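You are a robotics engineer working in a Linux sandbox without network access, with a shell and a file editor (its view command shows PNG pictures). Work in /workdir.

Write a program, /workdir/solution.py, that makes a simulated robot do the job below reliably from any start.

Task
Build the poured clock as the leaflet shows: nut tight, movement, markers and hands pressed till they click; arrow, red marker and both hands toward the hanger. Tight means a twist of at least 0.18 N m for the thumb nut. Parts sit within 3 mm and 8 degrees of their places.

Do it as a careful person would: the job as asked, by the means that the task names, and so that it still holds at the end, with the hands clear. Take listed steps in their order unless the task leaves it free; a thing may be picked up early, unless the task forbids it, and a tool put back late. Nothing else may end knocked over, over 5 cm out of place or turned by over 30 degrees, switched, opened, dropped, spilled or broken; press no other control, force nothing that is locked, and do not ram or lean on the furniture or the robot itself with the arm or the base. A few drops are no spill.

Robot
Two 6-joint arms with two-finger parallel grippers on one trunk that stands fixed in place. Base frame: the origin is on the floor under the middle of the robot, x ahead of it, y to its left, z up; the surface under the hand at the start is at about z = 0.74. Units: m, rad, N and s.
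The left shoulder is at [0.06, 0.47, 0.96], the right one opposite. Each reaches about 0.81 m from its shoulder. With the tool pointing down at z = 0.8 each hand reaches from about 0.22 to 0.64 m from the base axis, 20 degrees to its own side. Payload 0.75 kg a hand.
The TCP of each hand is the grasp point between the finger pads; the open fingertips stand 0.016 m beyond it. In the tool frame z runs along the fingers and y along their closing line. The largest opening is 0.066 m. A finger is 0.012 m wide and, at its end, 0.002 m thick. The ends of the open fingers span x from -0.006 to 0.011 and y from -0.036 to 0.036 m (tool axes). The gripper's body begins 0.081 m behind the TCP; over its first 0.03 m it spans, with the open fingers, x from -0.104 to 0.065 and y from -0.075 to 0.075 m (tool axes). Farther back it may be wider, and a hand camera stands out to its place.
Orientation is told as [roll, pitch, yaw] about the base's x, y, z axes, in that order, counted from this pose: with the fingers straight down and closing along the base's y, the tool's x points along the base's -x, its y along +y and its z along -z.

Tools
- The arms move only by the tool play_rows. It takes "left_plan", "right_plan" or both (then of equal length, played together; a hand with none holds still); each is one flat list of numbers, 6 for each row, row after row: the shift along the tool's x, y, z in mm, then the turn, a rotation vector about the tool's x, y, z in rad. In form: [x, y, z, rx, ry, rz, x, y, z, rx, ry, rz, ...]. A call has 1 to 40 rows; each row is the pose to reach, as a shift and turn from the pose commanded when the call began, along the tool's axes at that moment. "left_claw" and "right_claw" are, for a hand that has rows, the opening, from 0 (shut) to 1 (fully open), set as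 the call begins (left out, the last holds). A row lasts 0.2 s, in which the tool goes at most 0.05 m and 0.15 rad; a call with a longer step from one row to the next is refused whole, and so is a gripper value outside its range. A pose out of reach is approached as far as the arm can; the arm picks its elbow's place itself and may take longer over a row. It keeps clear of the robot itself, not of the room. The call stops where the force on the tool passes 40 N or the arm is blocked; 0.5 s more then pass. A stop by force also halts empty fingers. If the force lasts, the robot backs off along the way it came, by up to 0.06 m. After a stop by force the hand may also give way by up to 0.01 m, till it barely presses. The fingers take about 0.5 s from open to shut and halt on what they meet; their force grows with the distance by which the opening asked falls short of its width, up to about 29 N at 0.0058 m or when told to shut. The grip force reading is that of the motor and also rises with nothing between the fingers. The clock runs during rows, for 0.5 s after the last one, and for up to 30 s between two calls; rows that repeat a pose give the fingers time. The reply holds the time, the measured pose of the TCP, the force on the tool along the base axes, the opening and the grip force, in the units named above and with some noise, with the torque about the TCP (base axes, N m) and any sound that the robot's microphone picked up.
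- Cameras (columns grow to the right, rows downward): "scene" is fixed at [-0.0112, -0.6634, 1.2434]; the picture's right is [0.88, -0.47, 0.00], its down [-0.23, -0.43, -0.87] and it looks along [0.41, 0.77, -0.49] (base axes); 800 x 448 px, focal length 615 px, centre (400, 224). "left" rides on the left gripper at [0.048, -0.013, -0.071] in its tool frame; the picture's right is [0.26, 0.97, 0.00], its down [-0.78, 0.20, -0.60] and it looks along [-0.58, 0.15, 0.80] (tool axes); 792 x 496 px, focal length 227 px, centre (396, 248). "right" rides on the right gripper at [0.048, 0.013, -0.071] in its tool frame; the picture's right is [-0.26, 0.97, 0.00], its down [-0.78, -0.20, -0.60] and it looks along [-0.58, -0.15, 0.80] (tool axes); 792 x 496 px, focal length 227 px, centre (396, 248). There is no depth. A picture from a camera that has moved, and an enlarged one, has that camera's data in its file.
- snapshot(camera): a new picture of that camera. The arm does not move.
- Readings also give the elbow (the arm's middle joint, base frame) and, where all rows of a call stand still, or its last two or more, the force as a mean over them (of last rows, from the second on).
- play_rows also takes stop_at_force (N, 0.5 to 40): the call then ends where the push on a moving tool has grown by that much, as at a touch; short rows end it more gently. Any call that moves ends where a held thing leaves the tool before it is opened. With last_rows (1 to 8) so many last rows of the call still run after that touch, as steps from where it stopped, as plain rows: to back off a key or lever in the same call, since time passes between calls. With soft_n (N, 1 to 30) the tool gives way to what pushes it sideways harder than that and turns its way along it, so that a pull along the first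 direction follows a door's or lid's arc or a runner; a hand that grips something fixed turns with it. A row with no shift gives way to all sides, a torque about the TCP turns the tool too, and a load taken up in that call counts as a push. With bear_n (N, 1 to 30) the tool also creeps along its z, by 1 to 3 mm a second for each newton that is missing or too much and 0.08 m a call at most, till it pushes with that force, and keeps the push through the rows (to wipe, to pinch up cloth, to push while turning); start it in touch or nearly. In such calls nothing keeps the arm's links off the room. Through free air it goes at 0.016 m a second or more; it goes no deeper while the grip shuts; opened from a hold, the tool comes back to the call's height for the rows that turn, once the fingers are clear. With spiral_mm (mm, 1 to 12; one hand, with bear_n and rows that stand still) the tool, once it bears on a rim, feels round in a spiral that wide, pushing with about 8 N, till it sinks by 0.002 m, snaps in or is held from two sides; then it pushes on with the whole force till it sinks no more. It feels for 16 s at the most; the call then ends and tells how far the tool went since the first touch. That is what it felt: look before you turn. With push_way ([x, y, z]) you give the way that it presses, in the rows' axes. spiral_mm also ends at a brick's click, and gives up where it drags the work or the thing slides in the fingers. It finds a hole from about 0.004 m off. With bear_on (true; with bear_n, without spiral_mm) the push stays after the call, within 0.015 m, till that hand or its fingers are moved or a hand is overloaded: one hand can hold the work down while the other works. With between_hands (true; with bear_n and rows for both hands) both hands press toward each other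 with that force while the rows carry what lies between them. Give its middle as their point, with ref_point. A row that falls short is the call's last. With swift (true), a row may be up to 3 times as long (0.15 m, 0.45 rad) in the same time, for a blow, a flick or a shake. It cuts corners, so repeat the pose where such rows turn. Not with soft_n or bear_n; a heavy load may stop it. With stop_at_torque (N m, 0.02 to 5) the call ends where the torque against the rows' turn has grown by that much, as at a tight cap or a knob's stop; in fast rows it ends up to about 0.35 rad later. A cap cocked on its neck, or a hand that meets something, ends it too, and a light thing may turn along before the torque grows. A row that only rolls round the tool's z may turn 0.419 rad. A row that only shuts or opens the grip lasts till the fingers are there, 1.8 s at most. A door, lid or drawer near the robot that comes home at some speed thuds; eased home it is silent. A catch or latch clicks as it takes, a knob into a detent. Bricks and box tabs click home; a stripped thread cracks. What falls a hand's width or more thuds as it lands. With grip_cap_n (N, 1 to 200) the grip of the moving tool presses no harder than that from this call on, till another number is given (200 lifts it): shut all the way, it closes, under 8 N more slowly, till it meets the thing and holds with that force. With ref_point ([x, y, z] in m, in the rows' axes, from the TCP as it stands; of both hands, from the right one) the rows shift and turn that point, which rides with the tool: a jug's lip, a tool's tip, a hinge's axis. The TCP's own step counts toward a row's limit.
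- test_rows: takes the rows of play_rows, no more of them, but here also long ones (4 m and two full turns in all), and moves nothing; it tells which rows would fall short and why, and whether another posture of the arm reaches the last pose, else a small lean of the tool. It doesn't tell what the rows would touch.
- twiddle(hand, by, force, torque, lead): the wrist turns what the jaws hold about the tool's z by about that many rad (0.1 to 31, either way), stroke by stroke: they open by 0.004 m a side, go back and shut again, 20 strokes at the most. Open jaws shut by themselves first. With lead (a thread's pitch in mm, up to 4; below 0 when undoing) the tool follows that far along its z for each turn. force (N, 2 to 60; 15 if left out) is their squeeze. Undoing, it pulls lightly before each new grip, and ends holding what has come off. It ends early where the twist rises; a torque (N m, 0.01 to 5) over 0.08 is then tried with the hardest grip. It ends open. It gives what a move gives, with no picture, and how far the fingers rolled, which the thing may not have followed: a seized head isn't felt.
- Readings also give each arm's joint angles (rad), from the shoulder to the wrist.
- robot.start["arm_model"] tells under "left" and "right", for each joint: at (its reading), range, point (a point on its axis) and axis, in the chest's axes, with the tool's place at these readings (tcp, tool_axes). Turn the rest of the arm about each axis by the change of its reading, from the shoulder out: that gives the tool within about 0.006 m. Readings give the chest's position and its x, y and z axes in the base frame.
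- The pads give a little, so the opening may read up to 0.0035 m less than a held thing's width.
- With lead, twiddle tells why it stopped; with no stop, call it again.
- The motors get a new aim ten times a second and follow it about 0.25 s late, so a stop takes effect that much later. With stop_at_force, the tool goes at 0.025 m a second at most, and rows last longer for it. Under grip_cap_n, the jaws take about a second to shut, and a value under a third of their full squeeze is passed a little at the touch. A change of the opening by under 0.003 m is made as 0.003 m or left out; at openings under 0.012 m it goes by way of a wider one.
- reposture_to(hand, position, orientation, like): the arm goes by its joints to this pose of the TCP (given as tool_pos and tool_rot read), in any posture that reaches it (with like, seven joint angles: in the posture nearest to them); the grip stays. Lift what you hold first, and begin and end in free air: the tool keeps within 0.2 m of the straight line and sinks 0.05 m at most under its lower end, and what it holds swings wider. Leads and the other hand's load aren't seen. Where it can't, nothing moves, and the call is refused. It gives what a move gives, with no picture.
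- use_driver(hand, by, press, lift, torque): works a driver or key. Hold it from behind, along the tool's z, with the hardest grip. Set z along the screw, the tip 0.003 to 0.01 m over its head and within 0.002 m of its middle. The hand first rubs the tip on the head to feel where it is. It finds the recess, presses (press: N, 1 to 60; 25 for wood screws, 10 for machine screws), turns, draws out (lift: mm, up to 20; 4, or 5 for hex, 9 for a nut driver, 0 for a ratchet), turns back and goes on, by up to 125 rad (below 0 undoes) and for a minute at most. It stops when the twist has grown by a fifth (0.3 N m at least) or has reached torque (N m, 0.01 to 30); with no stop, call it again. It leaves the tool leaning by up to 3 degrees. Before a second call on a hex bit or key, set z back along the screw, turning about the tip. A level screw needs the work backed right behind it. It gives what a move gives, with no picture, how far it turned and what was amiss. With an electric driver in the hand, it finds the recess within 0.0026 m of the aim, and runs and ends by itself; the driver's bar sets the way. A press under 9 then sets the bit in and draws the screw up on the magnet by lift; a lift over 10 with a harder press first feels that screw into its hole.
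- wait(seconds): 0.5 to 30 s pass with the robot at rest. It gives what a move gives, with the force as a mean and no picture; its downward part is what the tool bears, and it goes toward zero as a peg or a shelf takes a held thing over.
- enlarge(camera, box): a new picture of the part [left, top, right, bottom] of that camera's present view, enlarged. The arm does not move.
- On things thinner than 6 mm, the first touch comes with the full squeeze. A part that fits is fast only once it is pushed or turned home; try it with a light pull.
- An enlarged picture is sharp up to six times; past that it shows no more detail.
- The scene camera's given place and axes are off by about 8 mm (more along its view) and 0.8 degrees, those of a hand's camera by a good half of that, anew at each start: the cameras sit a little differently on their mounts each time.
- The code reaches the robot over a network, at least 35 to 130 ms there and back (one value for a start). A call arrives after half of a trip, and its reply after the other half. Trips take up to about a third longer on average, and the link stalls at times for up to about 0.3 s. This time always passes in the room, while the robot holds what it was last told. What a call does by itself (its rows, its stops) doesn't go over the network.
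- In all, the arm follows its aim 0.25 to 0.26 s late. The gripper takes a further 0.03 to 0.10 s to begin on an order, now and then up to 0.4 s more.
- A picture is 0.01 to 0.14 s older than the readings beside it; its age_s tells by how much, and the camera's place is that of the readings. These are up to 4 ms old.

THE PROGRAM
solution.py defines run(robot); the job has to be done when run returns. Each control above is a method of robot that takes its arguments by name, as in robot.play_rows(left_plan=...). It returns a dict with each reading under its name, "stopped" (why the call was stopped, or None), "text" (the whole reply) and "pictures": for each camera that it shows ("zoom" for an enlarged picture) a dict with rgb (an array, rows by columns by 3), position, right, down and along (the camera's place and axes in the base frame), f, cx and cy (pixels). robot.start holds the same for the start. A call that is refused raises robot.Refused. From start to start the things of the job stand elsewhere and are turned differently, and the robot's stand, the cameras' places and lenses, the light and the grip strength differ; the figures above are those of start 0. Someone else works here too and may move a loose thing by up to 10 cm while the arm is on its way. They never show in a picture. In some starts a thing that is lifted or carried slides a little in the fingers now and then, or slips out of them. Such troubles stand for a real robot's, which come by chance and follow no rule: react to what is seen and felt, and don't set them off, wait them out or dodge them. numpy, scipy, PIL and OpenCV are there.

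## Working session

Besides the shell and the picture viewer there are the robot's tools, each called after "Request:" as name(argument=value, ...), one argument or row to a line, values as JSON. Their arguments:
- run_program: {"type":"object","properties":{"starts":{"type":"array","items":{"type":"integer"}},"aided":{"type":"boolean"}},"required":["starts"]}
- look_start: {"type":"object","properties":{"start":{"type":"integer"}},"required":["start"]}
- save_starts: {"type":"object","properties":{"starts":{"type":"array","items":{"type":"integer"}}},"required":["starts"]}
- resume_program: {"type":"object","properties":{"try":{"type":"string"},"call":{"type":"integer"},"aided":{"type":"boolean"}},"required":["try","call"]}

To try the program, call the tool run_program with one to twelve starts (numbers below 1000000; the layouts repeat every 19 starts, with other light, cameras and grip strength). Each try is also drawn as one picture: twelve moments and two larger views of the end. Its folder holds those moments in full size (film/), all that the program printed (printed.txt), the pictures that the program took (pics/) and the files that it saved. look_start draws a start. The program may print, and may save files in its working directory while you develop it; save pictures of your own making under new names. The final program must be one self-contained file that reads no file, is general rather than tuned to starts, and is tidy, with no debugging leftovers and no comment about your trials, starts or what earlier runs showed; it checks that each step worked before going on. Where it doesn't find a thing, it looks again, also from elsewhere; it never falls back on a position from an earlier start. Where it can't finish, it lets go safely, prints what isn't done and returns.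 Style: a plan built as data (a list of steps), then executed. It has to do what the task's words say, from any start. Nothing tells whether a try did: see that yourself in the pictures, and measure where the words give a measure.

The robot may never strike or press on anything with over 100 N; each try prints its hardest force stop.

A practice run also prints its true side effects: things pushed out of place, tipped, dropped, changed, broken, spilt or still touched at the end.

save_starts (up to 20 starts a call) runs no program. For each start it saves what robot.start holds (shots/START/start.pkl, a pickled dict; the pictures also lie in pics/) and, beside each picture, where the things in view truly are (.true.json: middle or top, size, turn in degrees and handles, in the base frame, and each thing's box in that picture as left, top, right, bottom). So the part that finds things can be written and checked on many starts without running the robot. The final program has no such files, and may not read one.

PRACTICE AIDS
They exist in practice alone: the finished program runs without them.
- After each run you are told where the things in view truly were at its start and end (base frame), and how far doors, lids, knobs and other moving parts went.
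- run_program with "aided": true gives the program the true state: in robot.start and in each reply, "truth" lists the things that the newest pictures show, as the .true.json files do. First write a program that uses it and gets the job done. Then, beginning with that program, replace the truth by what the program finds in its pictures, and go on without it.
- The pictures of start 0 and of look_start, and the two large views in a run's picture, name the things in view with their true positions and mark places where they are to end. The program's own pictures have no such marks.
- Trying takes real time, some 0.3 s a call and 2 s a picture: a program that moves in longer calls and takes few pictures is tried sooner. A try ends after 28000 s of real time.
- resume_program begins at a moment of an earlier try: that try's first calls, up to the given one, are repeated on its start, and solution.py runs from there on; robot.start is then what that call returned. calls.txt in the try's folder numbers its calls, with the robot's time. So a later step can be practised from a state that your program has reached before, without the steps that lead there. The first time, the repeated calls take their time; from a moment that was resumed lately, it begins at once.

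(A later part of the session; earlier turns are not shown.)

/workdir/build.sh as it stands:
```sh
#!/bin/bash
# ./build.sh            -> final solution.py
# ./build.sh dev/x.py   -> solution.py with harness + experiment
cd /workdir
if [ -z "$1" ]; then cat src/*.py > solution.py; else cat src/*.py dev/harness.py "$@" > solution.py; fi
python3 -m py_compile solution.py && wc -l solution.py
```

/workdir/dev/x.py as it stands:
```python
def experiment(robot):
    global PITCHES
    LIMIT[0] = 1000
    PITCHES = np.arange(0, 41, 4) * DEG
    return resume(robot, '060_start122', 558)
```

```bash
cd /workdir && cat src/d1_dial.py src/d2_things.py
```

```text
# ---------------------------------------------------------------- searching a plane

class Plan:
    """A view redrawn as seen from straight above, on a square patch of a level plane."""

    def __init__(self, view, centre, half, step):
        ticks = np.arange(-half, half + step / 2, step)
        self.step = step
        self.points = centre + np.stack([*np.meshgrid(ticks, ticks), np.zeros((len(ticks),) * 2)], -1)
        seen = apply(inverse(view.pose), self.points)
        self.valid = view.shows(seen.reshape(-1, 3), margin=1.5 * MM).reshape(seen.shape[:2])
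        self.colours = np.log(sample(view.softened(step / length(seen[len(ticks) // 2, len(ticks) // 2])), view.pixels(seen)) + 12)

    def excess(self, tone):
        """By how much each point shows a tone more than most do."""
        values = self.colours @ tone
        return values - np.median(values[self.valid] if self.valid.any() else values)

    def mean(self, values, inner, outer):
        """Mean of the values over a ring round each point, and the share of that ring that is seen."""
        size = int(outer / self.step) + 1
        radii = np.hypot(*np.mgrid[-size:size + 1, -size:size + 1]) * self.step
        kernel = ((radii >= inner) & (radii <= outer)).astype(np.float32)
        total, share = (cv2.filter2D(layer.astype(np.float32), -1, kernel / kernel.sum(), borderType=cv2.BORDER_CONSTANT)
                        for layer in (values * self.valid, self.valid))
        return total / np.maximum(share, 1e-3), share

    def discs(self, values, radius, least, seen_share, around=1.35):
        """Centres of discs in which the values exceed those around, the clearest first."""
        inside, share = self.mean(values, 0, 0.9 * radius)
        outside, rim_share = self.mean(values, 1.05 * radius, around * radius)
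        score = np.where((share > seen_share) & (rim_share > 0.6 * seen_share), (inside - outside) * np.minimum(1, 0.7 + share / 2), 0)
        width = 2 * int(radius / self.step) + 1
        peaks = (score > least) & (score >= cv2.dilate(score, np.ones((width, width), np.uint8)))
        return self.points[peaks][np.argsort(-score[peaks])]


def colours_at(view, pose, points):
    """Logarithmic colours at points (mm) of a thing whose pose in the camera's frame is given, and which are seen."""
    seen = apply(pose, np.asarray(points) * MM)
    return np.log(sample(view.image, view.pixels(seen)) + 12), view.shows(seen)


def best_heading(view, pose, spots, beside, tone, cap=0.3):
    """Turns a thing about its axis to where its spots show the tone more than those beside them; also tells how clearly."""
    angles = np.arange(-180, 180) * DEG
    (inside, shown), (outside, bare) = (colours_at(view, pose, np.vstack([points @ turn_z(angle).T for angle in angles]))
                                        for points in (spots, beside))
    seen = (shown & bare).reshape(len(angles), -1)
    scores = (np.clip((inside - outside) @ tone / cap, -1, 1).reshape(seen.shape) * seen).sum(1) / np.sqrt(seen.sum(1) + 8)
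    scores = sum(np.roll(scores, k) for k in range(-2, 3)) / 5
    return pose @ frame(turn_z(angles[scores.argmax()])), scores.max()


def ring(radius, height, count=36, at=(0.0, 0.0)):
    angles = np.arange(count) * 2 * np.pi / count
    return np.c_[at[0] + radius * np.cos(angles), at[1] + radius * np.sin(angles), np.full(count, float(height))]


def drum(radius, low, high, count=36, at=(0.0, 0.0)):
    return np.vstack([ring(radius, low, count, at), ring(radius, high, count, at)])


def block(xs, ys, zs):
    return np.array([[x, y, z] for x in xs for y in ys for z in zs], float)


def strip(start, end, inner, outer, height):
    """Spots along both edges of a strip that runs out from the axis, and spots on the ground beside them."""
    return [block(np.arange(start, end, 2), (-half, half), (height,)) for half in (inner, outer)]


# ---------------------------------------------------------------- the dial
# Every thing's frame has z up and x toward the hanger, the arrow, the twelve or the hand's tip.

DIAL_RADIUS = 100 * MM
PIN_CIRCLE = 78 * MM
PINS = [PIN_CIRCLE * way(-hour * 30 * DEG) for hour in range(12)]
DIAL_ROUND = [Piece(drum(100, -6, 0, 120), COOL, False, 160), Piece(ring(11, 0), LIGHT, False, 30)]
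DIAL = [Piece(drum(100, -6, 0, 120), ANY, False, 160), DIAL_ROUND[1]] + [piece for pin in np.array(PINS) / MM for piece in (
    Piece(ring(5, 0, 24, pin), ANY, False, 20),
    Piece(np.vstack([drum(2, 0, 5, 12, pin), ring(1.1, 6.5, 12, pin)]), ANY, True, 8))]


def dial_places(view, centre, half):
    plan = Plan(view, centre, half, 3 * MM)
    return plan.discs(np.clip(plan.excess(COOL), 0.15, 0.55), DIAL_RADIUS, 0.09, 0.3)


def fit_dial(view, place):
    """The bare dial by its outline, its pins and its red disc, or None."""
    seen = fit_placed(view, DIAL_ROUND[:1], level(place), [20, 20, 15, 3, 3, 1], 22 * MM)
    seen = fit_placed(view, DIAL_ROUND, seen.pose, [5, 5, 5, 4, 4, 1], 4 * MM)
    local, redness = best_heading(view, seen.local, *(ring(radius, 0, 12, PINS[0] / MM) for radius in (3.6, 8)), RED, 2.0)
    seen = fit_placed(view, DIAL, view.pose @ local, [3, 3, 3, 2, 2, 2], 1.5 * MM)
    return seen if redness > 0.6 and seen.quality > 0.45 and seen.count > 200 else None


class Pattern:
    """The dial's poured pattern, gathered from a few pictures; it gives the dial's exact pose in others."""

    STEP = 0.5 * MM
    SIZE = 440
    PATCH = 10

    def __init__(self, sighting):
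        self.grid = self.points(np.stack(np.meshgrid(*[np.arange(self.SIZE)] * 2), -1))
        self.sift = cv2.SIFT_create(1500)
        self.keys, self.looks = np.zeros((0, 2)), np.zeros((0, 128), np.float32)
        self.detail = np.zeros((self.SIZE, self.SIZE), np.float32)
        self.add(sighting)

    def add(self, sighting):
        """Takes over what a picture shows much more clearly than the earlier ones did, as where they had glare."""
        def contrast(detail):
            return cv2.GaussianBlur(detail ** 2, (0, 0), 10)

        shade = self.flatten(sighting.view, sighting.local)
        shown = sighting.view.shows(apply(sighting.local, self.grid).reshape(-1, 3), margin=3 * MM).reshape(shade.shape)
        shown = cv2.erode(shown.astype(np.uint8), np.ones((15, 15), np.uint8)) > 0
        detail = self.details(shade) * shown
        clearer = shown & (contrast(detail) > 3 * contrast(self.detail))
        self.detail = np.where(clearer, detail, self.detail)
        keys, looks = self.features(shade, clearer)
        self.keys, self.looks = np.vstack([self.keys, keys]), np.vstack([self.looks, looks])
        spots = np.mgrid[20:self.SIZE - 20:11, 20:self.SIZE - 20:11].reshape(2, -1).T
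        points = self.points(spots)
        keep = (length(points) < DIAL_RADIUS - 6 * MM) & (length(points[:, None] - PINS).min(1) > 9 * MM)
        self.spots = np.array([s for s in spots[keep] if self.patch(self.detail, s, self.PATCH).std() > 3])

    def points(self, spots):
        flat = (np.asarray(spots, float) - (self.SIZE - 1) / 2) * self.STEP
        return np.concatenate([flat, np.zeros_like(flat[..., :1])], -1)

    def flatten(self, view, pose):
        image = view.softened(self.STEP / max(pose[2, 3], 0.1)) @ np.float32([0.6, 0.4, 0])
        return sample(image, view.pixels(apply(pose, self.grid)))

    def features(self, shade, where=True):
        where = where & (length(self.grid) < DIAL_RADIUS - 3 * MM)
        keys, looks = self.sift.detectAndCompute(shade.astype(np.uint8), where.astype(np.uint8))
        return np.reshape([key.pt for key in keys], (-1, 2)), looks if keys else self.looks[:0]

    @staticmethod
    def details(shade):
        return cv2.GaussianBlur(shade, (0, 0), 1.0) - cv2.GaussianBlur(shade, (0, 0), 5)

    @staticmethod
    def patch(image, spot, half):
        return image[spot[1] - half:spot[1] + half + 1, spot[0] - half:spot[0] + half + 1]

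    def rough_pose(self, view, pose, prior):
        keys, looks = self.features(self.flatten(view, pose))
        pairs = cv2.BFMatcher().knnMatch(self.looks, looks, k=2) if len(keys) > 5 else []
        pairs = [best for best, second in pairs if best.distance < 0.8 * second.distance]
        if len(pairs) < 6:
            return pose
        own, other = self.keys[[m.queryIdx for m in pairs]], keys[[m.trainIdx for m in pairs]]
        motion, agree = cv2.estimateAffinePartial2D(own, other, ransacReprojThreshold=5.0)
        if motion is None or agree.sum() < 6 or not 0.74 < length(motion[:, 0]) < 1.35:
            return pose
        middle = self.points(motion @ [(self.SIZE - 1) / 2, (self.SIZE - 1) / 2, 1])
        moved, agree = pose @ level(middle, bearing(motion[:, 0])), agree.ravel() > 0
        pixels = view.pixels(apply(pose, self.points(other[agree])))
        return fit_points(view, self.points(own[agree]), pixels, moved, prior, 2.0)[0]

    def matches(self, view, pose, reach):
        detail, own, other = self.details(self.flatten(view, pose)), [], []
        for spot in self.spots[view.shows(apply(pose, self.points(self.spots)), margin=2.5 * MM, border=8)]:
            around, known = self.patch(detail, spot, self.PATCH + reach), self.patch(self.detail, spot, self.PATCH)
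            fit = cv2.matchTemplate(around, known, cv2.TM_CCOEFF_NORMED)
            _, best, _, (x, y) = cv2.minMaxLoc(fit)
            if best > 0.8 and 0 < min(x, y) and max(x, y) < 2 * reach:
                near = fit[y - 1:y + 2, x - 1:x + 2]
                mixed = (near[0, 0] + near[2, 2] - near[0, 2] - near[2, 0]) / 4
                bend = np.array([[near[1] @ [1, -2, 1], mixed], [mixed, near[:, 1] @ [1, -2, 1]]])
                if np.linalg.eigvalsh(bend).max() < -0.025:
                    slope = np.array([near[1, 2] - near[1, 0], near[2, 1] - near[0, 1]]) / 2
                    own.append(spot)
                    other.append(spot + [x - reach, y - reach] - np.linalg.solve(bend, slope))
        return np.reshape(own, (-1, 2)), np.reshape(other, (-1, 2))

    def find(self, view, guess, spread=(20, 20, 8, 3, 3, 20)):
        """The dial near a guessed pose in the room, or None."""
        camera = view.pose
        prior = belief(spread, camera[:3, :3].T)
        pose = self.rough_pose(view, inverse(camera) @ guess, prior)
        for reach in (8, 3):
            own, other = self.matches(view, pose, reach)
            if len(own) < 8:
                return None
            pixels = view.pixels(apply(pose, self.points(other)))
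            blur = max(0.3, 0.08 * MM * view.focal / np.median(apply(pose, self.points(own))[:, 2]))
            pose, information, good = fit_points(view, self.points(own), pixels, pose, prior, blur)
        return Sighting(view, pose, information, good.mean(), int(good.sum())) if good.sum() >= 8 and good.mean() > 0.5 else None

# ---------------------------------------------------------------- the other things

TABLE = 0.740
TRAY = 0.744
NEAR_EDGE = 0.2
STAND_FACE = 0.7945
CASE_FLOOR = 8 * MM
CASE_RIM = 26 * MM
FACE = 32 * MM
FULL_GRIP = 200


def rounded_box(middle, half, height, radius):
    ball = np.vstack([ring(radius * np.cos(a), radius * np.sin(a), 12) for a in np.linspace(-np.pi / 2, np.pi / 2, 5)])
    corners = block((middle - half + radius, middle + half - radius), (radius - half, half - radius), (radius, height - radius))
    return (corners[:, None] + ball).reshape(-1, 3)


def off_notch(points):
    return np.abs(np.arctan2(points[:, 1], points[:, 0])) > 0.16


def marker_shape(radius, tone):
    dome = np.vstack([ring(radius, 9), *(ring(0.9 * radius * np.cos(a), 9 + 2.4 * np.sin(a)) for a in (0.3, 0.7, 1.1, 1.45))])
    return [Piece(drum(radius, 0, 9), ANY, marks=48), Piece(dome, tone, marks=48)]


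def blade(root, shoulder, widest, tip):
    return Piece([[x, side * y, 1.5] for x, y in ((0, root), (shoulder, widest), (tip, 0)) for side in (1, -1)], LIGHT, marks=70)


CASE_ROUND = [Piece(drum(75, 0, 26, 72), WARM, False, 100, off_notch), Piece(ring(66, 26, 72), DARK, False, 70, off_notch)]
HANGER = [Piece(block((70, 122), (-11, 11), (3,)), WARM, False, 60, lambda points: points[:, 0] > 84)]
CRADLE = [Piece(block((-36.4, 26.4), (side * 28.6, side * 31.4), (14.7,)), LIGHT, False, 40) for side in (1, -1)] + [
    Piece(block((end * 28.6 - 5, end * 31.4 - 5), (side * 14.2, side * 28), (14.7,)), LIGHT, False, 16,
          lambda points: np.abs(points[:, 1]) < 27) for side in (1, -1) for end in (1, -1)]
CASE_OUTSIDE = HANGER + [Piece(drum(74.5, 0, 26, 72), marks=0)] + CASE_ROUND
CASE = CASE_OUTSIDE + CRADLE
SPINDLE = [Piece(drum(3.7, 18, 31.5, 16), WARM, marks=24), Piece(drum(3.4, 31.5, 38.5, 16), WARM, marks=20),
           Piece(drum(2.65, 38.5, 47.6, 16), ANY, marks=24),
           Piece(np.vstack([drum(1.75, 47.6, 52.1, 16), ring(0.9, 53.6, 16)]), ANY, marks=16)]
MOVEMENT = [Piece(rounded_box(-5, 28, 18, 2.5), DARK, marks=100),
            Piece([[11.6, 7.4, 18], [11.6, -7.4, 18], [21.8, 0, 18]], RED, False, 36)] + SPINDLE


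def case_places(view, centre, half):
    plan = Plan(view, centre + 0.02 * UP, half, 3 * MM)
    return [place - 0.02 * UP for place in plan.discs(np.clip(plan.colours @ WARM, 0.1, 0.65), 75 * MM, 0.12, 0.4)]


def fit_case(view, place):
    seen = fit_placed(view, CASE_ROUND[:1], level(place), [15, 15, 4, 1, 1, 1], 15 * MM)
    seen = fit_placed(view, CASE_ROUND, seen.pose, [5, 5, 4, 1, 1, 1], 4 * MM)
    local, warmth = best_heading(view, seen.local, *strip(86, 121, 7.5, 15, 3), WARM)
    seen = fit_placed(view, CASE, view.pose @ local, [3, 3, 3, 1, 1, 3], 2.5 * MM)
    return seen if warmth > 1.5 and seen.quality > 0.5 and seen.count > 100 else None


def movement_places(view, centre, half):
    plan = Plan(view, centre + 0.014 * UP, half, 2 * MM)
    return [place - 0.014 * UP for place in plan.discs(plan.colours @ DARK, 29 * MM, 0.3, 0.6, 1.6) if place[0] > NEAR_EDGE]


def fit_movement(view, place):
    """The movement by its red arrow and its outline, level or aslant, or None."""
    spots = np.mgrid[-42:43:1.5, -42:43:1.5, 18:19].reshape(3, -1).T
    colours, shown = colours_at(view, inverse(view.pose) @ level(place), spots)
    red = shown & (colours @ RED > 0.6) & (colours[:, 1] - colours[:, 2] < 0.4)
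    if red.sum() < 5:
        return None
    arrow = np.median(spots[red], 0) * [MM, MM, 0]
    for spread, slants, turns in (([5, 5, 4, 1, 1, 20], [np.zeros(3)], np.arange(-7, 8)),
                                  ([9, 9, 12, 10, 10, 20], [0.3 * way(k * np.pi / 3) for k in range(6)], np.arange(-2, 3))):
        fits = []
        for angle, slant in itertools.product(bearing(arrow) + 0.4 * turns, slants):
            guess = frame(turn(slant), place + arrow + length(slant) * 0.03 * UP) @ level(-15 * MM * way(angle), angle)
            seen = fit_placed(view, MOVEMENT[:2], guess, spread, 8 * MM)
            fits.append(fit_placed(view, MOVEMENT, seen.pose, np.array(spread) * [0.6, 0.6, 0.7, 1, 1, 0.25], 1.5 * MM))
        seen = max(fits, key=lambda fit: fit.quality)
        if seen.quality > 0.6 and seen.count > 70:
            return seen
    return None


class Kind:
    """A kind of small part: its shape, its size (mm) and the tone by which it stands out."""

    def __init__(self, name, shape, radius, height, tone, least, looks_right, grip=3, pointed=False):
        self.name, self.shape, self.radius, self.height = name, shape, radius * MM, height * MM
        self.tone, self.least, self.looks_right, self.pointed = tone, least, looks_right, pointed
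        self.grip, self.squeeze = grip * MM, FULL_GRIP if height > 5 else 8
        self.hull = Piece(np.vstack([piece.corners for piece in shape[pointed:]]) / MM, ANY, marks=80)

    def places(self, plan, faintest=1.0):
        return plan.discs(plan.colours @ self.tone, self.radius, faintest * self.least, 0.7, 1.8)

    def colour_fits(self, sighting):
        level_seen = self.height * (1 if tilt(sighting.pose) < 10 * DEG else 0.5)
        (top, shown), (ground, bare) = (colours_at(sighting.view, sighting.local, ring(share * self.radius / MM, height / MM, 16))
                                        for share, height in ((0.7, level_seen), (2.0, 0.0)))
        if shown.sum() < 4 or bare.sum() < 4:
            return False
        colour = np.median(top[shown], 0)
        return self.looks_right(colour, colour @ LIGHT - np.median(ground[bare] @ LIGHT))

    def aimed(self, view, pose):
        """A hand turned about its hub to where the picture shows its blade, and how clearly it does."""
        edges = strip(13, 0.8 * self.shape[0].corners[:, 0].max() / MM, 2.5, 7, 1.5)
        local, clearness = best_heading(view, inverse(view.pose) @ pose, *edges, LIGHT)
        return view.pose @ local, clearness

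    def fit(self, view, guess, slack):
        """The part standing near a guessed pose, or None."""
        seen = fit_placed(view, self.shape[self.pointed:], guess, [slack / MM, slack / MM, 3, 1, 1, 10], slack)
        pose = seen.pose
        if self.pointed:
            pose = self.aimed(view, pose)[0]
        seen = fit_placed(view, self.shape, pose, [2, 2, 2, 0.7, 0.7, 6], 1.2 * MM)
        return seen if seen.quality > 0.6 and seen.count > 25 and self.colour_fits(seen) else None

    def fit_fallen(self, view, middle, margin=0.0):
        """The part lying on its side or aslant near a point, or None; other ways to lie must fit worse by a margin."""
        fits = []
        for (slant, give), k in itertools.product(((0.5, 8), (np.pi / 2, 1)), range(10)):
            guess = frame(turn(slant * way(k * np.pi / 5)), middle) @ frame(place=-self.height / 2 * UP)
            seen = fit_placed(view, [self.hull], guess, [5, 5, 3, give, give, 15], 4 * MM)
            fits.append(fit_placed(view, [self.hull], seen.pose, [2, 2, 2, give / 2, give / 2, 5], 1.2 * MM))
        seen = max(fits, key=lambda fit: fit.quality)
        clear = all(fit.quality <= seen.quality - margin for fit in fits if fit.pose[:3, 2] @ seen.pose[:3, 2] < 0.6)
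        return seen if clear and seen.quality > 0.7 and seen.count > 40 and self.colour_fits(seen) else None


def is_white(colour, lighter):
    return abs(colour @ WARM) < 0.3 and lighter > -0.15


def is_brass(colour, lighter):
    return colour[1] - colour[2] > 0.4 and colour[0] - colour[1] < 0.5


def is_red(colour, lighter):
    return colour[0] - colour[1] > 0.5


def is_black(colour, lighter):
    return abs(colour @ WARM) < 0.3 and lighter < -0.25


WASHER = Kind("rubber washer", [Piece(drum(14, 0, 4), DARK, marks=72)], 14, 4, DARK, 0.3, is_black, 0.5)
NUT = Kind("thumb nut", [Piece(drum(12.7, 0, 9), ANY, marks=60), Piece(ring(12.7, 9), WARM, marks=60), Piece(ring(4.3, 9), ANY, False, 24)],
           13, 9, WARM, 0.3, is_brass, 5.5)
RED_MARKER = Kind("red marker", marker_shape(8.5, RED), 8.5, 9, RED, 0.35, is_red)
BRASS_MARKER = Kind("brass marker", marker_shape(8.5, WARM), 8.5, 9, WARM, 0.3, is_brass)
WHITE_MARKER = Kind("white marker", marker_shape(6.5, LIGHT), 6.5, 9, LIGHT, 0.06, is_white)
HOUR_HAND = Kind("hour hand", [blade(3.5, 34.3, 5.5, 47.7), Piece(drum(9, 0, 8.5), ANY, marks=48),
                               Piece(ring(9, 8.5), LIGHT, marks=48), Piece(ring(2.8, 8.5), DARK, False, 16)],
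                 9, 8.5, LIGHT, 0.06, is_white, pointed=True)
MINUTE_HAND = Kind("minute hand", [blade(4, 49.5, 4, 68.7), Piece(drum(7, 0, 8.7), ANY, marks=48),
                                   Piece(np.vstack([ring(7, 8.7), ring(5.6, 10.2)]), WARM, marks=48)],
                   7, 9, WARM, 0.25, is_brass, pointed=True)
RINGS = [WASHER, NUT]
KINDS = [*RINGS, RED_MARKER, BRASS_MARKER, HOUR_HAND, MINUTE_HAND, WHITE_MARKER]


def parts_in(view, kinds, centre, half, fallen=None):
    """The small parts that stand round a centre, as (kind, pose) pairs; those of one kind may have fallen over."""
    def is_new(place):
        return all(length(place[:2] - pose[:2, 3]) > kind.radius + 3 * MM for kind, pose in kept)

    plan = Plan(view, centre + 11 * MM * UP, half, 1.25 * MM)
    found = [(kind, kind.fit(view, level(top - kind.height * UP), 4 * MM)) for kind in kinds for top in kind.places(plan)[:25]]
    kept = []
    for kind, seen in sorted((pair for pair in found if pair[1]), key=lambda pair: -pair[1].quality):
        if is_new(seen.pose[:3, 3]):
            kept.append((kind, level_at(seen.pose)))
    for middle in [place for place in fallen.places(plan, 0.5) if is_new(place)][:6] if fallen else []:
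        seen = fallen.fit_fallen(view, middle)
        if seen and is_new(seen.pose[:3, 3]):
            kept.append((fallen, resting(seen.pose)))
    return kept
```

```bash
cd /workdir && cat src/g_steps.py; python3 dev/unused.py
```

```text
# ---------------------------------------------------------------- the case, the movement and the dial

WORK = 0.335


def find_cameras(cell):
    """Measures where each camera sits on its gripper."""
    for arm in cell.arms:
        arm.mount = find_mount(View(cell.robot.start["pictures"][arm.side], arm), arm.nominal_mount)[0]


def calibrate(cell, arm, height, views):
    """Learns an arm's errors from views of the dial, each given by distance, twist and pitch."""
    for view in views:
        travel(arm, viewing_pose(arm, cell.dial[:3, 3], *view))
        seen = cell.pattern.find(arm.look(cell.dial[:3, 3], 1.3 * DIAL_RADIUS), cell.dial, (20, 20, 15, 6, 6, 20))
        if not seen:
            raise Trouble("the dial is not to be seen")
        arm.learn(seen, height, "dial")
        cell.pattern.add(seen)
        cell.dial = levelled(seen.pose, height)


def find_dial(cell):
    spots = [(0.45, 0.40), (0.45, 0.22), (0.42, 0.55), (0.45, 0.0)]
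    return cell.search(cell.use(cell.left), "dial", spots, STAND_FACE, dial_places, fit_dial, DIAL_RADIUS)


def study_dial(cell):
    """Learns the dial's pattern, and from it the left arm's errors."""
    seen = find_dial(cell)
    cell.pattern = Pattern(seen)
    cell.left.sightings.clear()
    cell.left.learn(seen, STAND_FACE, "dial")
    cell.dial = cell.stand = levelled(seen.pose, STAND_FACE)
    calibrate(cell, cell.left, STAND_FACE, [(0.17, 0, 0), (0.17, 1.6, 0), (0.17, -1.6, 0), (0.2, 0, 0.5)])


def locator(arm, name, shape, places, fit, size):
    """A function that finds a thing again from where the arm stands."""
    def locate(guess):
        view = arm.look(guess[:3, 3], size)
        seen = fit_placed(view, shape, guess, [4, 4, 3, 1, 1, 3], 4 * MM)
        if seen.quality > 0.7 and seen.count > 60:
            return resting(seen.pose)
        for place in places(arm.look(), guess[:3, 3], size + 0.1)[:2]:
            seen = fit(arm.look(place, size + 0.02), place)
            if seen:
                return resting(seen.pose)
        raise Trouble(f"the {name} is no longer where it was")
    return locate


def case_locator(cell):
    """The case's cradle is looked for only while no movement hides it."""
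    return locator(cell.left, "case", CASE_OUTSIDE if cell.fast else CASE, case_places, fit_case, 0.12)


def find_case(cell):
    spots = [(0.42, 0.10), (0.40, -0.05), (0.36, 0.25), (0.52, 0.10)]
    if cell.case is not None:
        spots.insert(0, cell.case[:2, 3])
    cell.case = level_at(cell.search(cell.use(cell.left), "case", spots, TABLE, case_places, fit_case, 0.11).pose)


def tray_edge(cell):
    """Where (y) the tray of small parts begins, on the line across the table on which the clock is to stand."""
    arm, y = cell.left, cell.case[1, 3]
    spot = np.array([WORK + 0.04, y - 0.08, TRAY])
    travel(arm, viewing_pose(arm, spot, 0.33, -outward(arm, spot)), opening=arm.FULL_OPENING)
    plan = Plan(arm.look(), spot, 0.3, 3 * MM)
    band = plan.valid & (np.abs(plan.points[..., 0] - WORK) < 0.05) & (length(plan.points - cell.case[:3, 3]) > 0.09)
    table = plan.colours[band & (np.abs(plan.points[..., 1] - y) < 0.12)]
    against = plan.colours - np.median(table[table[:, 0] >= np.median(table[:, 0])], 0)
    tray = plan.points[(band & (against[..., 0] < -0.12) & (against @ WARM < -0.04)).sum(1) > 12, 0, 1]
    if not (tray < y).any():
        raise Trouble("the tray of small parts is not to be seen")
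    return tray[tray < y].max()


def place_case(cell):
    """Sets the case where both arms reach it, with its hanger away from the robot."""
    find_case(cell)
    if cell.work is None:
        cell.tray_edge = tray_edge(cell)
        cell.work = level([WORK, max(cell.tray_edge + 0.105, -0.02), TABLE], 25 * DEG)
    move_case(cell)


def astray(cell):
    miss = gap(cell.case, cell.work)
    return length(miss[:2]) > 0.025 or abs(miss[5]) > 18 * DEG


def move_case(cell):
    """Takes the case by its wall to the place where the clock is built."""
    arm, goal = cell.use(cell.left), cell.work

    def route(case, spot):
        """The hand's poses while it takes the case by its wall at a spot and moves it."""
        grasp = hand_pose(0.0705 * way(spot[0]) + 0.011 * UP, spot[0] + spot[1])
        middle, swing = [WORK + 0.02, goal[1, 3] + 0.05, TABLE], wrap(heading(goal) - heading(case))
        stations = [level(middle, heading(case) + swing * share) for share in np.linspace(0, 1, int(abs(swing) / 0.3) + 2)]
        return [pose @ grasp for pose in (case, *(raised(pose, 0.016) for pose in (case, *stations, goal)), goal)]

    def effort(spot):
        postures = [arm.posture(pose) for pose in route(cell.case, spot)]
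        if any(joints is None for joints in postures):
            return np.inf
        rolls = np.array([joints[5] for joints in postures])
        return np.abs(rolls).max() + 10 * (np.abs(np.diff(rolls)).max() > np.pi) - 4 * min(joints[2] for joints in postures)

    spot = cell.choose("case", [(hour * 30 * DEG, side * np.pi / 2) for hour in range(1, 12) for side in (1, -1)], effort)
    cell.case = approach(arm, cell.case, lambda pose: route(pose, spot)[0], [0.08, 0.028], 0.035, case_locator(cell))
    if effort(spot) == np.inf:
        raise Trouble("the case is out of the hand's reach")
    grasp, *stations, last = route(cell.case, spot)
    take(arm, grasp, 9 * MM)
    arm.move(*stations, pace=0.02, free=False)
    arm.move(last, pace=0.008, free=False)
    cell.let_go(arm, 0.035)
    cell.case = goal
    look_at_case(cell)
    if astray(cell):
        raise Trouble("the case did not come along")


def look_at_case(cell):
    arm = cell.use(cell.left)
    travel(arm, viewing_pose(arm, cell.case[:3, 3], 0.22))
    try:
        cell.case = case_locator(cell)(cell.case)
    except Trouble:
        find_case(cell)


def restore_case(cell):
    """After some trouble, finds the case again and sets it back if it has been shifted."""
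    look_at_case(cell)
    if astray(cell):
        move_case(cell)


def tuck_in(cell, corner):
    """Dips one corner of the held movement into the cradle, slides it against both walls there and lets the rest down."""
    load, arm = cell.load, cell.load.arm
    pivot = (28 * corner - [5, 0, 0]) * MM

    def tool_for(x, y, height, slant=7 * DEG):
        tipped = frame(turn(slant * np.cross(UP, corner)), pivot + (corner * [x, y, 0] + height * UP) * MM)
        return load.tool_for(raised(cell.case, CASE_FLOOR) @ tipped @ frame(place=-pivot))

    if arm.posture(tool_for(2, 2, 2.5)) is None:
        return False
    arm.move(tool_for(-3, -3, 15), pace=0.02)
    view = arm.look()
    case = fit_placed(view, CASE, cell.case, [5, 5, 3, 0.3, 0.3, 3], 4 * MM, loops_of(view, MOVEMENT, load.refit(view).local))
    if case.quality < 0.5:
        raise Trouble("the case is no longer where it was")
    cell.case = level_at(case.pose)
    arm.settle(tool_for(-3, -3, 11), apply(load.held, pivot), 1.5 * MM, 2 * MM)
    arm.move(tool_for(-3, -3, 2.5), tool_for(1.5, -3, 2.5), tool_for(2, 2, 2.5), tool_for(3.5, 3.5, 1, 0), tool_for(3.5, 3.5, -2, 0),
             pace=0.0025, free=False)
    if load.height_over(cell.case) < CASE_FLOOR + 3.5 * MM:
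        press(cell, arm, load.point, 20, 28)
    if not cell.clicked:
        arm.move(raised(arm.tool, 15 * MM), pace=0.008)
    return cell.clicked


def insert_movement(cell):
    """Takes the movement by two sides, tucks it into the case's cradle and presses it home."""
    arm = cell.use(cell.left)

    def grasp_for(pose, quarter):
        return pose @ hand_pose([-5 * MM, 0, 11 * MM], quarter * np.pi / 2)

    def effort(quarter):
        reached = all(arm.posture(grasp_for(place, quarter)) is not None for place in (pose, raised(pose, 0.06), cell.case))
        return abs(quarter) if reached else np.inf

    if not cell.clicked:
        x, y = cell.dial[:2, 3]
        spots = [(x - 0.16, y), (x - 0.16, y - 0.15), (x - 0.16, y + 0.15), cell.case[:2, 3], (0.45, 0.2)]
        if cell.setbacks:
            restore_case(cell)
        pose = resting(cell.search(arm, "movement", spots, TRAY, movement_places, fit_movement, 0.04).pose)
        cell.last_seen = pose
        quarter = cell.choose("movement", [0, 1, -1, 2], effort)
        locate = locator(arm, "movement", MOVEMENT, movement_places, fit_movement, 0.05)
        pose = approach(arm, pose, lambda pose: grasp_for(pose, quarter), [0.06, 0.02], arm.FULL_OPENING, locate)
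        take(arm, grasp_for(pose, quarter), 56 * MM)
        cell.load = load = Load(arm, "movement", MOVEMENT, pose)
        past_dial = length(np.linspace(pose[:2, 3], cell.case[:2, 3]) - cell.dial[:2, 3]).min() < 0.135
        travel(arm, load.tool_for(raised(cell.case, 0.04)), height=TRAVEL if past_dial or tilt(pose) else 0.79)
        if any(tuck_in(cell, np.array([x, y, 0])) for x, y in [(-1, -1), (1, -1), (-1, 1)] * 2):
            cell.let_go(arm, arm.FULL_OPENING)
    cell.confirm_click("movement")


def look_at_dial(cell, twist=0.0, pitch=0.0):
    """Finds the dial again by its pattern, wherever it has got to."""
    def fit(view, place):
        return cell.pattern.find(view, level(place, heading(cell.dial)), (20, 20, 20, 8, 8, 30))

    arm, place = cell.use(cell.left), cell.dial[:3, 3]
    travel(arm, viewing_pose(arm, apply(cell.dial, [0.02, 0, 0]), 0.22, twist, pitch))
    seen = fit(arm.look(apply(cell.dial, [0.015, 0, 0]), 0.125), place)
    if not seen:
        spots = [place[:2], cell.case[:2, 3], (0.42, 0.25), (0.45, 0.40)]
        seen = cell.search(arm, "dial", spots, TABLE + FACE, dial_places, fit, DIAL_RADIUS)
    cell.dial = seen.pose
    return seen.view


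def dial_lies_right(cell):
    """The dial lies flat only with its key in the case's notch, and then its twelve points to the hanger."""
    view = look_at_dial(cell)
    if length((cell.dial - cell.case)[:2, 3]) > 0.03:
        return False
    under = level([*cell.dial[:2, 3], cell.case[2, 3]], heading(cell.case))
    rim = loops_of(view, [Piece(drum(100, -6, 0, 72))], inverse(view.pose) @ cell.dial)
    hanger = fit_placed(view, HANGER, under, [0.5, 0.5, 0.5, 0.2, 0.2, 5], 5 * MM, rim)
    cell.case = level_at(hanger.pose) if hanger.quality > 0.6 else under
    miss = gap(cell.dial, raised(cell.case, FACE))
    return abs(miss[2]) < 4 * MM and tilt(cell.dial) < 1.1 * DEG and abs(miss[5]) < 5 * DEG


def dial_grasp(hour):
    """The hand's pose on the dial with one finger on the rim and the other behind a pin."""
    side, hand = bearing(PINS[hour]), 1 if hour >= 6 else -1
    return hand_pose(87.7 * MM * way(side) - 1.6 * MM * UP, side - hand * np.pi / 2, lean=-hand * 18 * DEG)


def dial_effort(cell, hour):
    """How awkward it is to take the dial by a pin back to its stand; the outer finger needs room below the rim."""
    places = [cell.dial, raised(cell.dial, 0.05), levelled(cell.dial, 0.825), raised(cell.stand, 0.03)]
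    if any(cell.left.posture(place @ dial_grasp(hour)) is None for place in places):
        return np.inf
    finger = apply(cell.dial, PINS[hour] * 1.35 - 8 * MM * UP)
    tops = [top for thing, radius, top in ((cell.stand, 0.055, STAND_FACE - 6 * MM), (cell.case, 0.088, TABLE + CASE_RIM))
            if length(finger[:2] - thing[:2, 3]) < radius]
    return max(max([TRAY, *tops]) + 4 * MM - finger[2], 0) / (2 * MM) + 0.3 * abs(hour - 9)


def see_dial(cell, view, spread=(8, 8, 3, 1, 1, 10)):
    seen = cell.pattern.find(view, cell.dial, spread) or cell.pattern.find(view.arm.look(), cell.dial)
    if not seen:
        raise Trouble("the dial is not to be seen")
    cell.dial = seen.pose
    return seen


def carry_dial(cell, *places, **options):
    """Moves the held dial and measures anew how it sits in the fingers."""
    load = cell.load
    if places:
        load.arm.move(*map(load.tool_for, places), **options)
    cell.dial = load.pose
    load.held = see_dial(cell, load.arm.look(), (5, 5, 5, 5, 5, 5)).in_hand


def lift_dial(cell, hour):
    arm, grasp = cell.left, dial_grasp(hour)
    start = approach(arm, cell.dial, lambda pose: pose @ grasp, [0.05, 0.016], 0.036,
                     lambda guess: see_dial(cell, arm.look(), (20, 20, 8, 3, 3, 20)).pose)
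    take(arm, start @ grasp, 24.7 * MM)
    if on_stand(start):
        cell.stand = start
    cell.load = Load(arm, "dial", DIAL, start)
    cell.load.origin = cell.stand
    carry_dial(cell, raised(start, 0.03), levelled(start, max(start[2, 3] + 0.035, 0.826)), pace=0.015)


def on_stand(dial):
    return tilt(dial) < 2 * DEG and abs(dial[2, 3] - STAND_FACE) < 6 * MM


def thread_dial(cell):
    """Brings the held dial's hole over the spindle's tip and lets it down, as far as the spindle's steps allow."""
    load, seat = cell.load, raised(cell.case, FACE)
    for attempt in range(5):
        aim = shifted(seat, 2 * MM * min(attempt, 1) * way(1.6 * attempt))
        carry_dial(cell, raised(aim, 0.045), pace=0.012 if attempt else 0.03)
        goal = load.tool_for(raised(aim, 0.030))
        load.arm.line_up(goal, load.point, 10 * MM, 0.7 * MM)
        load.arm.lower(goal, load.point, 4 * MM)
        carry_dial(cell)
        if load.height_over(seat) < 28.5 * MM:
            for height in (16 * MM, 9 * MM, 1 * MM):
                carry_dial(cell, raised(aim, height), pace=0.003, free=False)
                if load.height_over(seat) > height + 3.5 * MM:
                    break
            return
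    raise Trouble("the dial does not go over the spindle")


def mount_dial(cell):
    """Takes the dial by its nine o'clock pin and lays it on the case; a fallen dial first goes back on its stand."""
    arm = cell.use(cell.left)
    if cell.setbacks:
        if dial_lies_right(cell):
            return
        if not on_stand(cell.dial):
            lift_dial(cell, cell.choose("dial", range(3, 12), lambda hour: dial_effort(cell, hour)))
            cell.put_down(cell.stand)
            cell.dial = cell.stand
        restore_case(cell)
    travel(arm, raised(cell.case, FACE + 0.045) @ dial_grasp(9), opening=arm.FULL_OPENING)
    cell.case = level_at(case_locator(cell)(cell.case))
    if astray(cell):
        raise Trouble("the case has been shifted")
    lift_dial(cell, 9)
    thread_dial(cell)
    cell.let_go(arm, 0.04, 0.05)
    if not dial_lies_right(cell):
        raise Trouble("the dial does not lie right on the case")


def align_arms(cell):
    """Learns the right arm's errors from the mounted dial, and makes both arms agree on where it is."""
    if cell.setbacks:
        look_at_dial(cell)
    arm, place = cell.use(cell.right), cell.dial[:2, 3]
    arm.sightings.clear()
    calibrate(cell, arm, TABLE + FACE, [(0.25, 0, 0), (0.17, 0, 0.5), (0.17, 1.2, 0), (0.17, -1.2, 0)])
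    shift = place - cell.dial[:2, 3]
    look_at_dial(cell)
    if length(cell.dial[:2, 3] - place) > 5 * MM:
        raise Trouble("the clock does not stay in its place")
    arm.errors[6:8] += shift
    edge = cell.tray_edge
    cell.spots = [np.array([x, edge + y, TRAY]) for x, y in
                  ((0.36, -0.10), (0.53, -0.10), (0.68, -0.12), (0.30, -0.15), (0.42, -0.28), (0.60, -0.28), (0.52, 0.05), (0.35, 0.1))]
unused arg is_brass lighter
unused arg is_red lighter
always given best_heading cap
always given play opening
longest line 140 0
```

```bash
cd /workdir && ./build.sh && rm -rf src_v9 && cp -r src src_v9 && cp solution.py solution_clean_v9.py && grep -n 'open(\|pickle\|truth\|import' solution.py
```

```text
2322 solution.py
2:import itertools
4:import cv2
5:import numpy as np
6:from scipy.spatial.transform import Rotation
```

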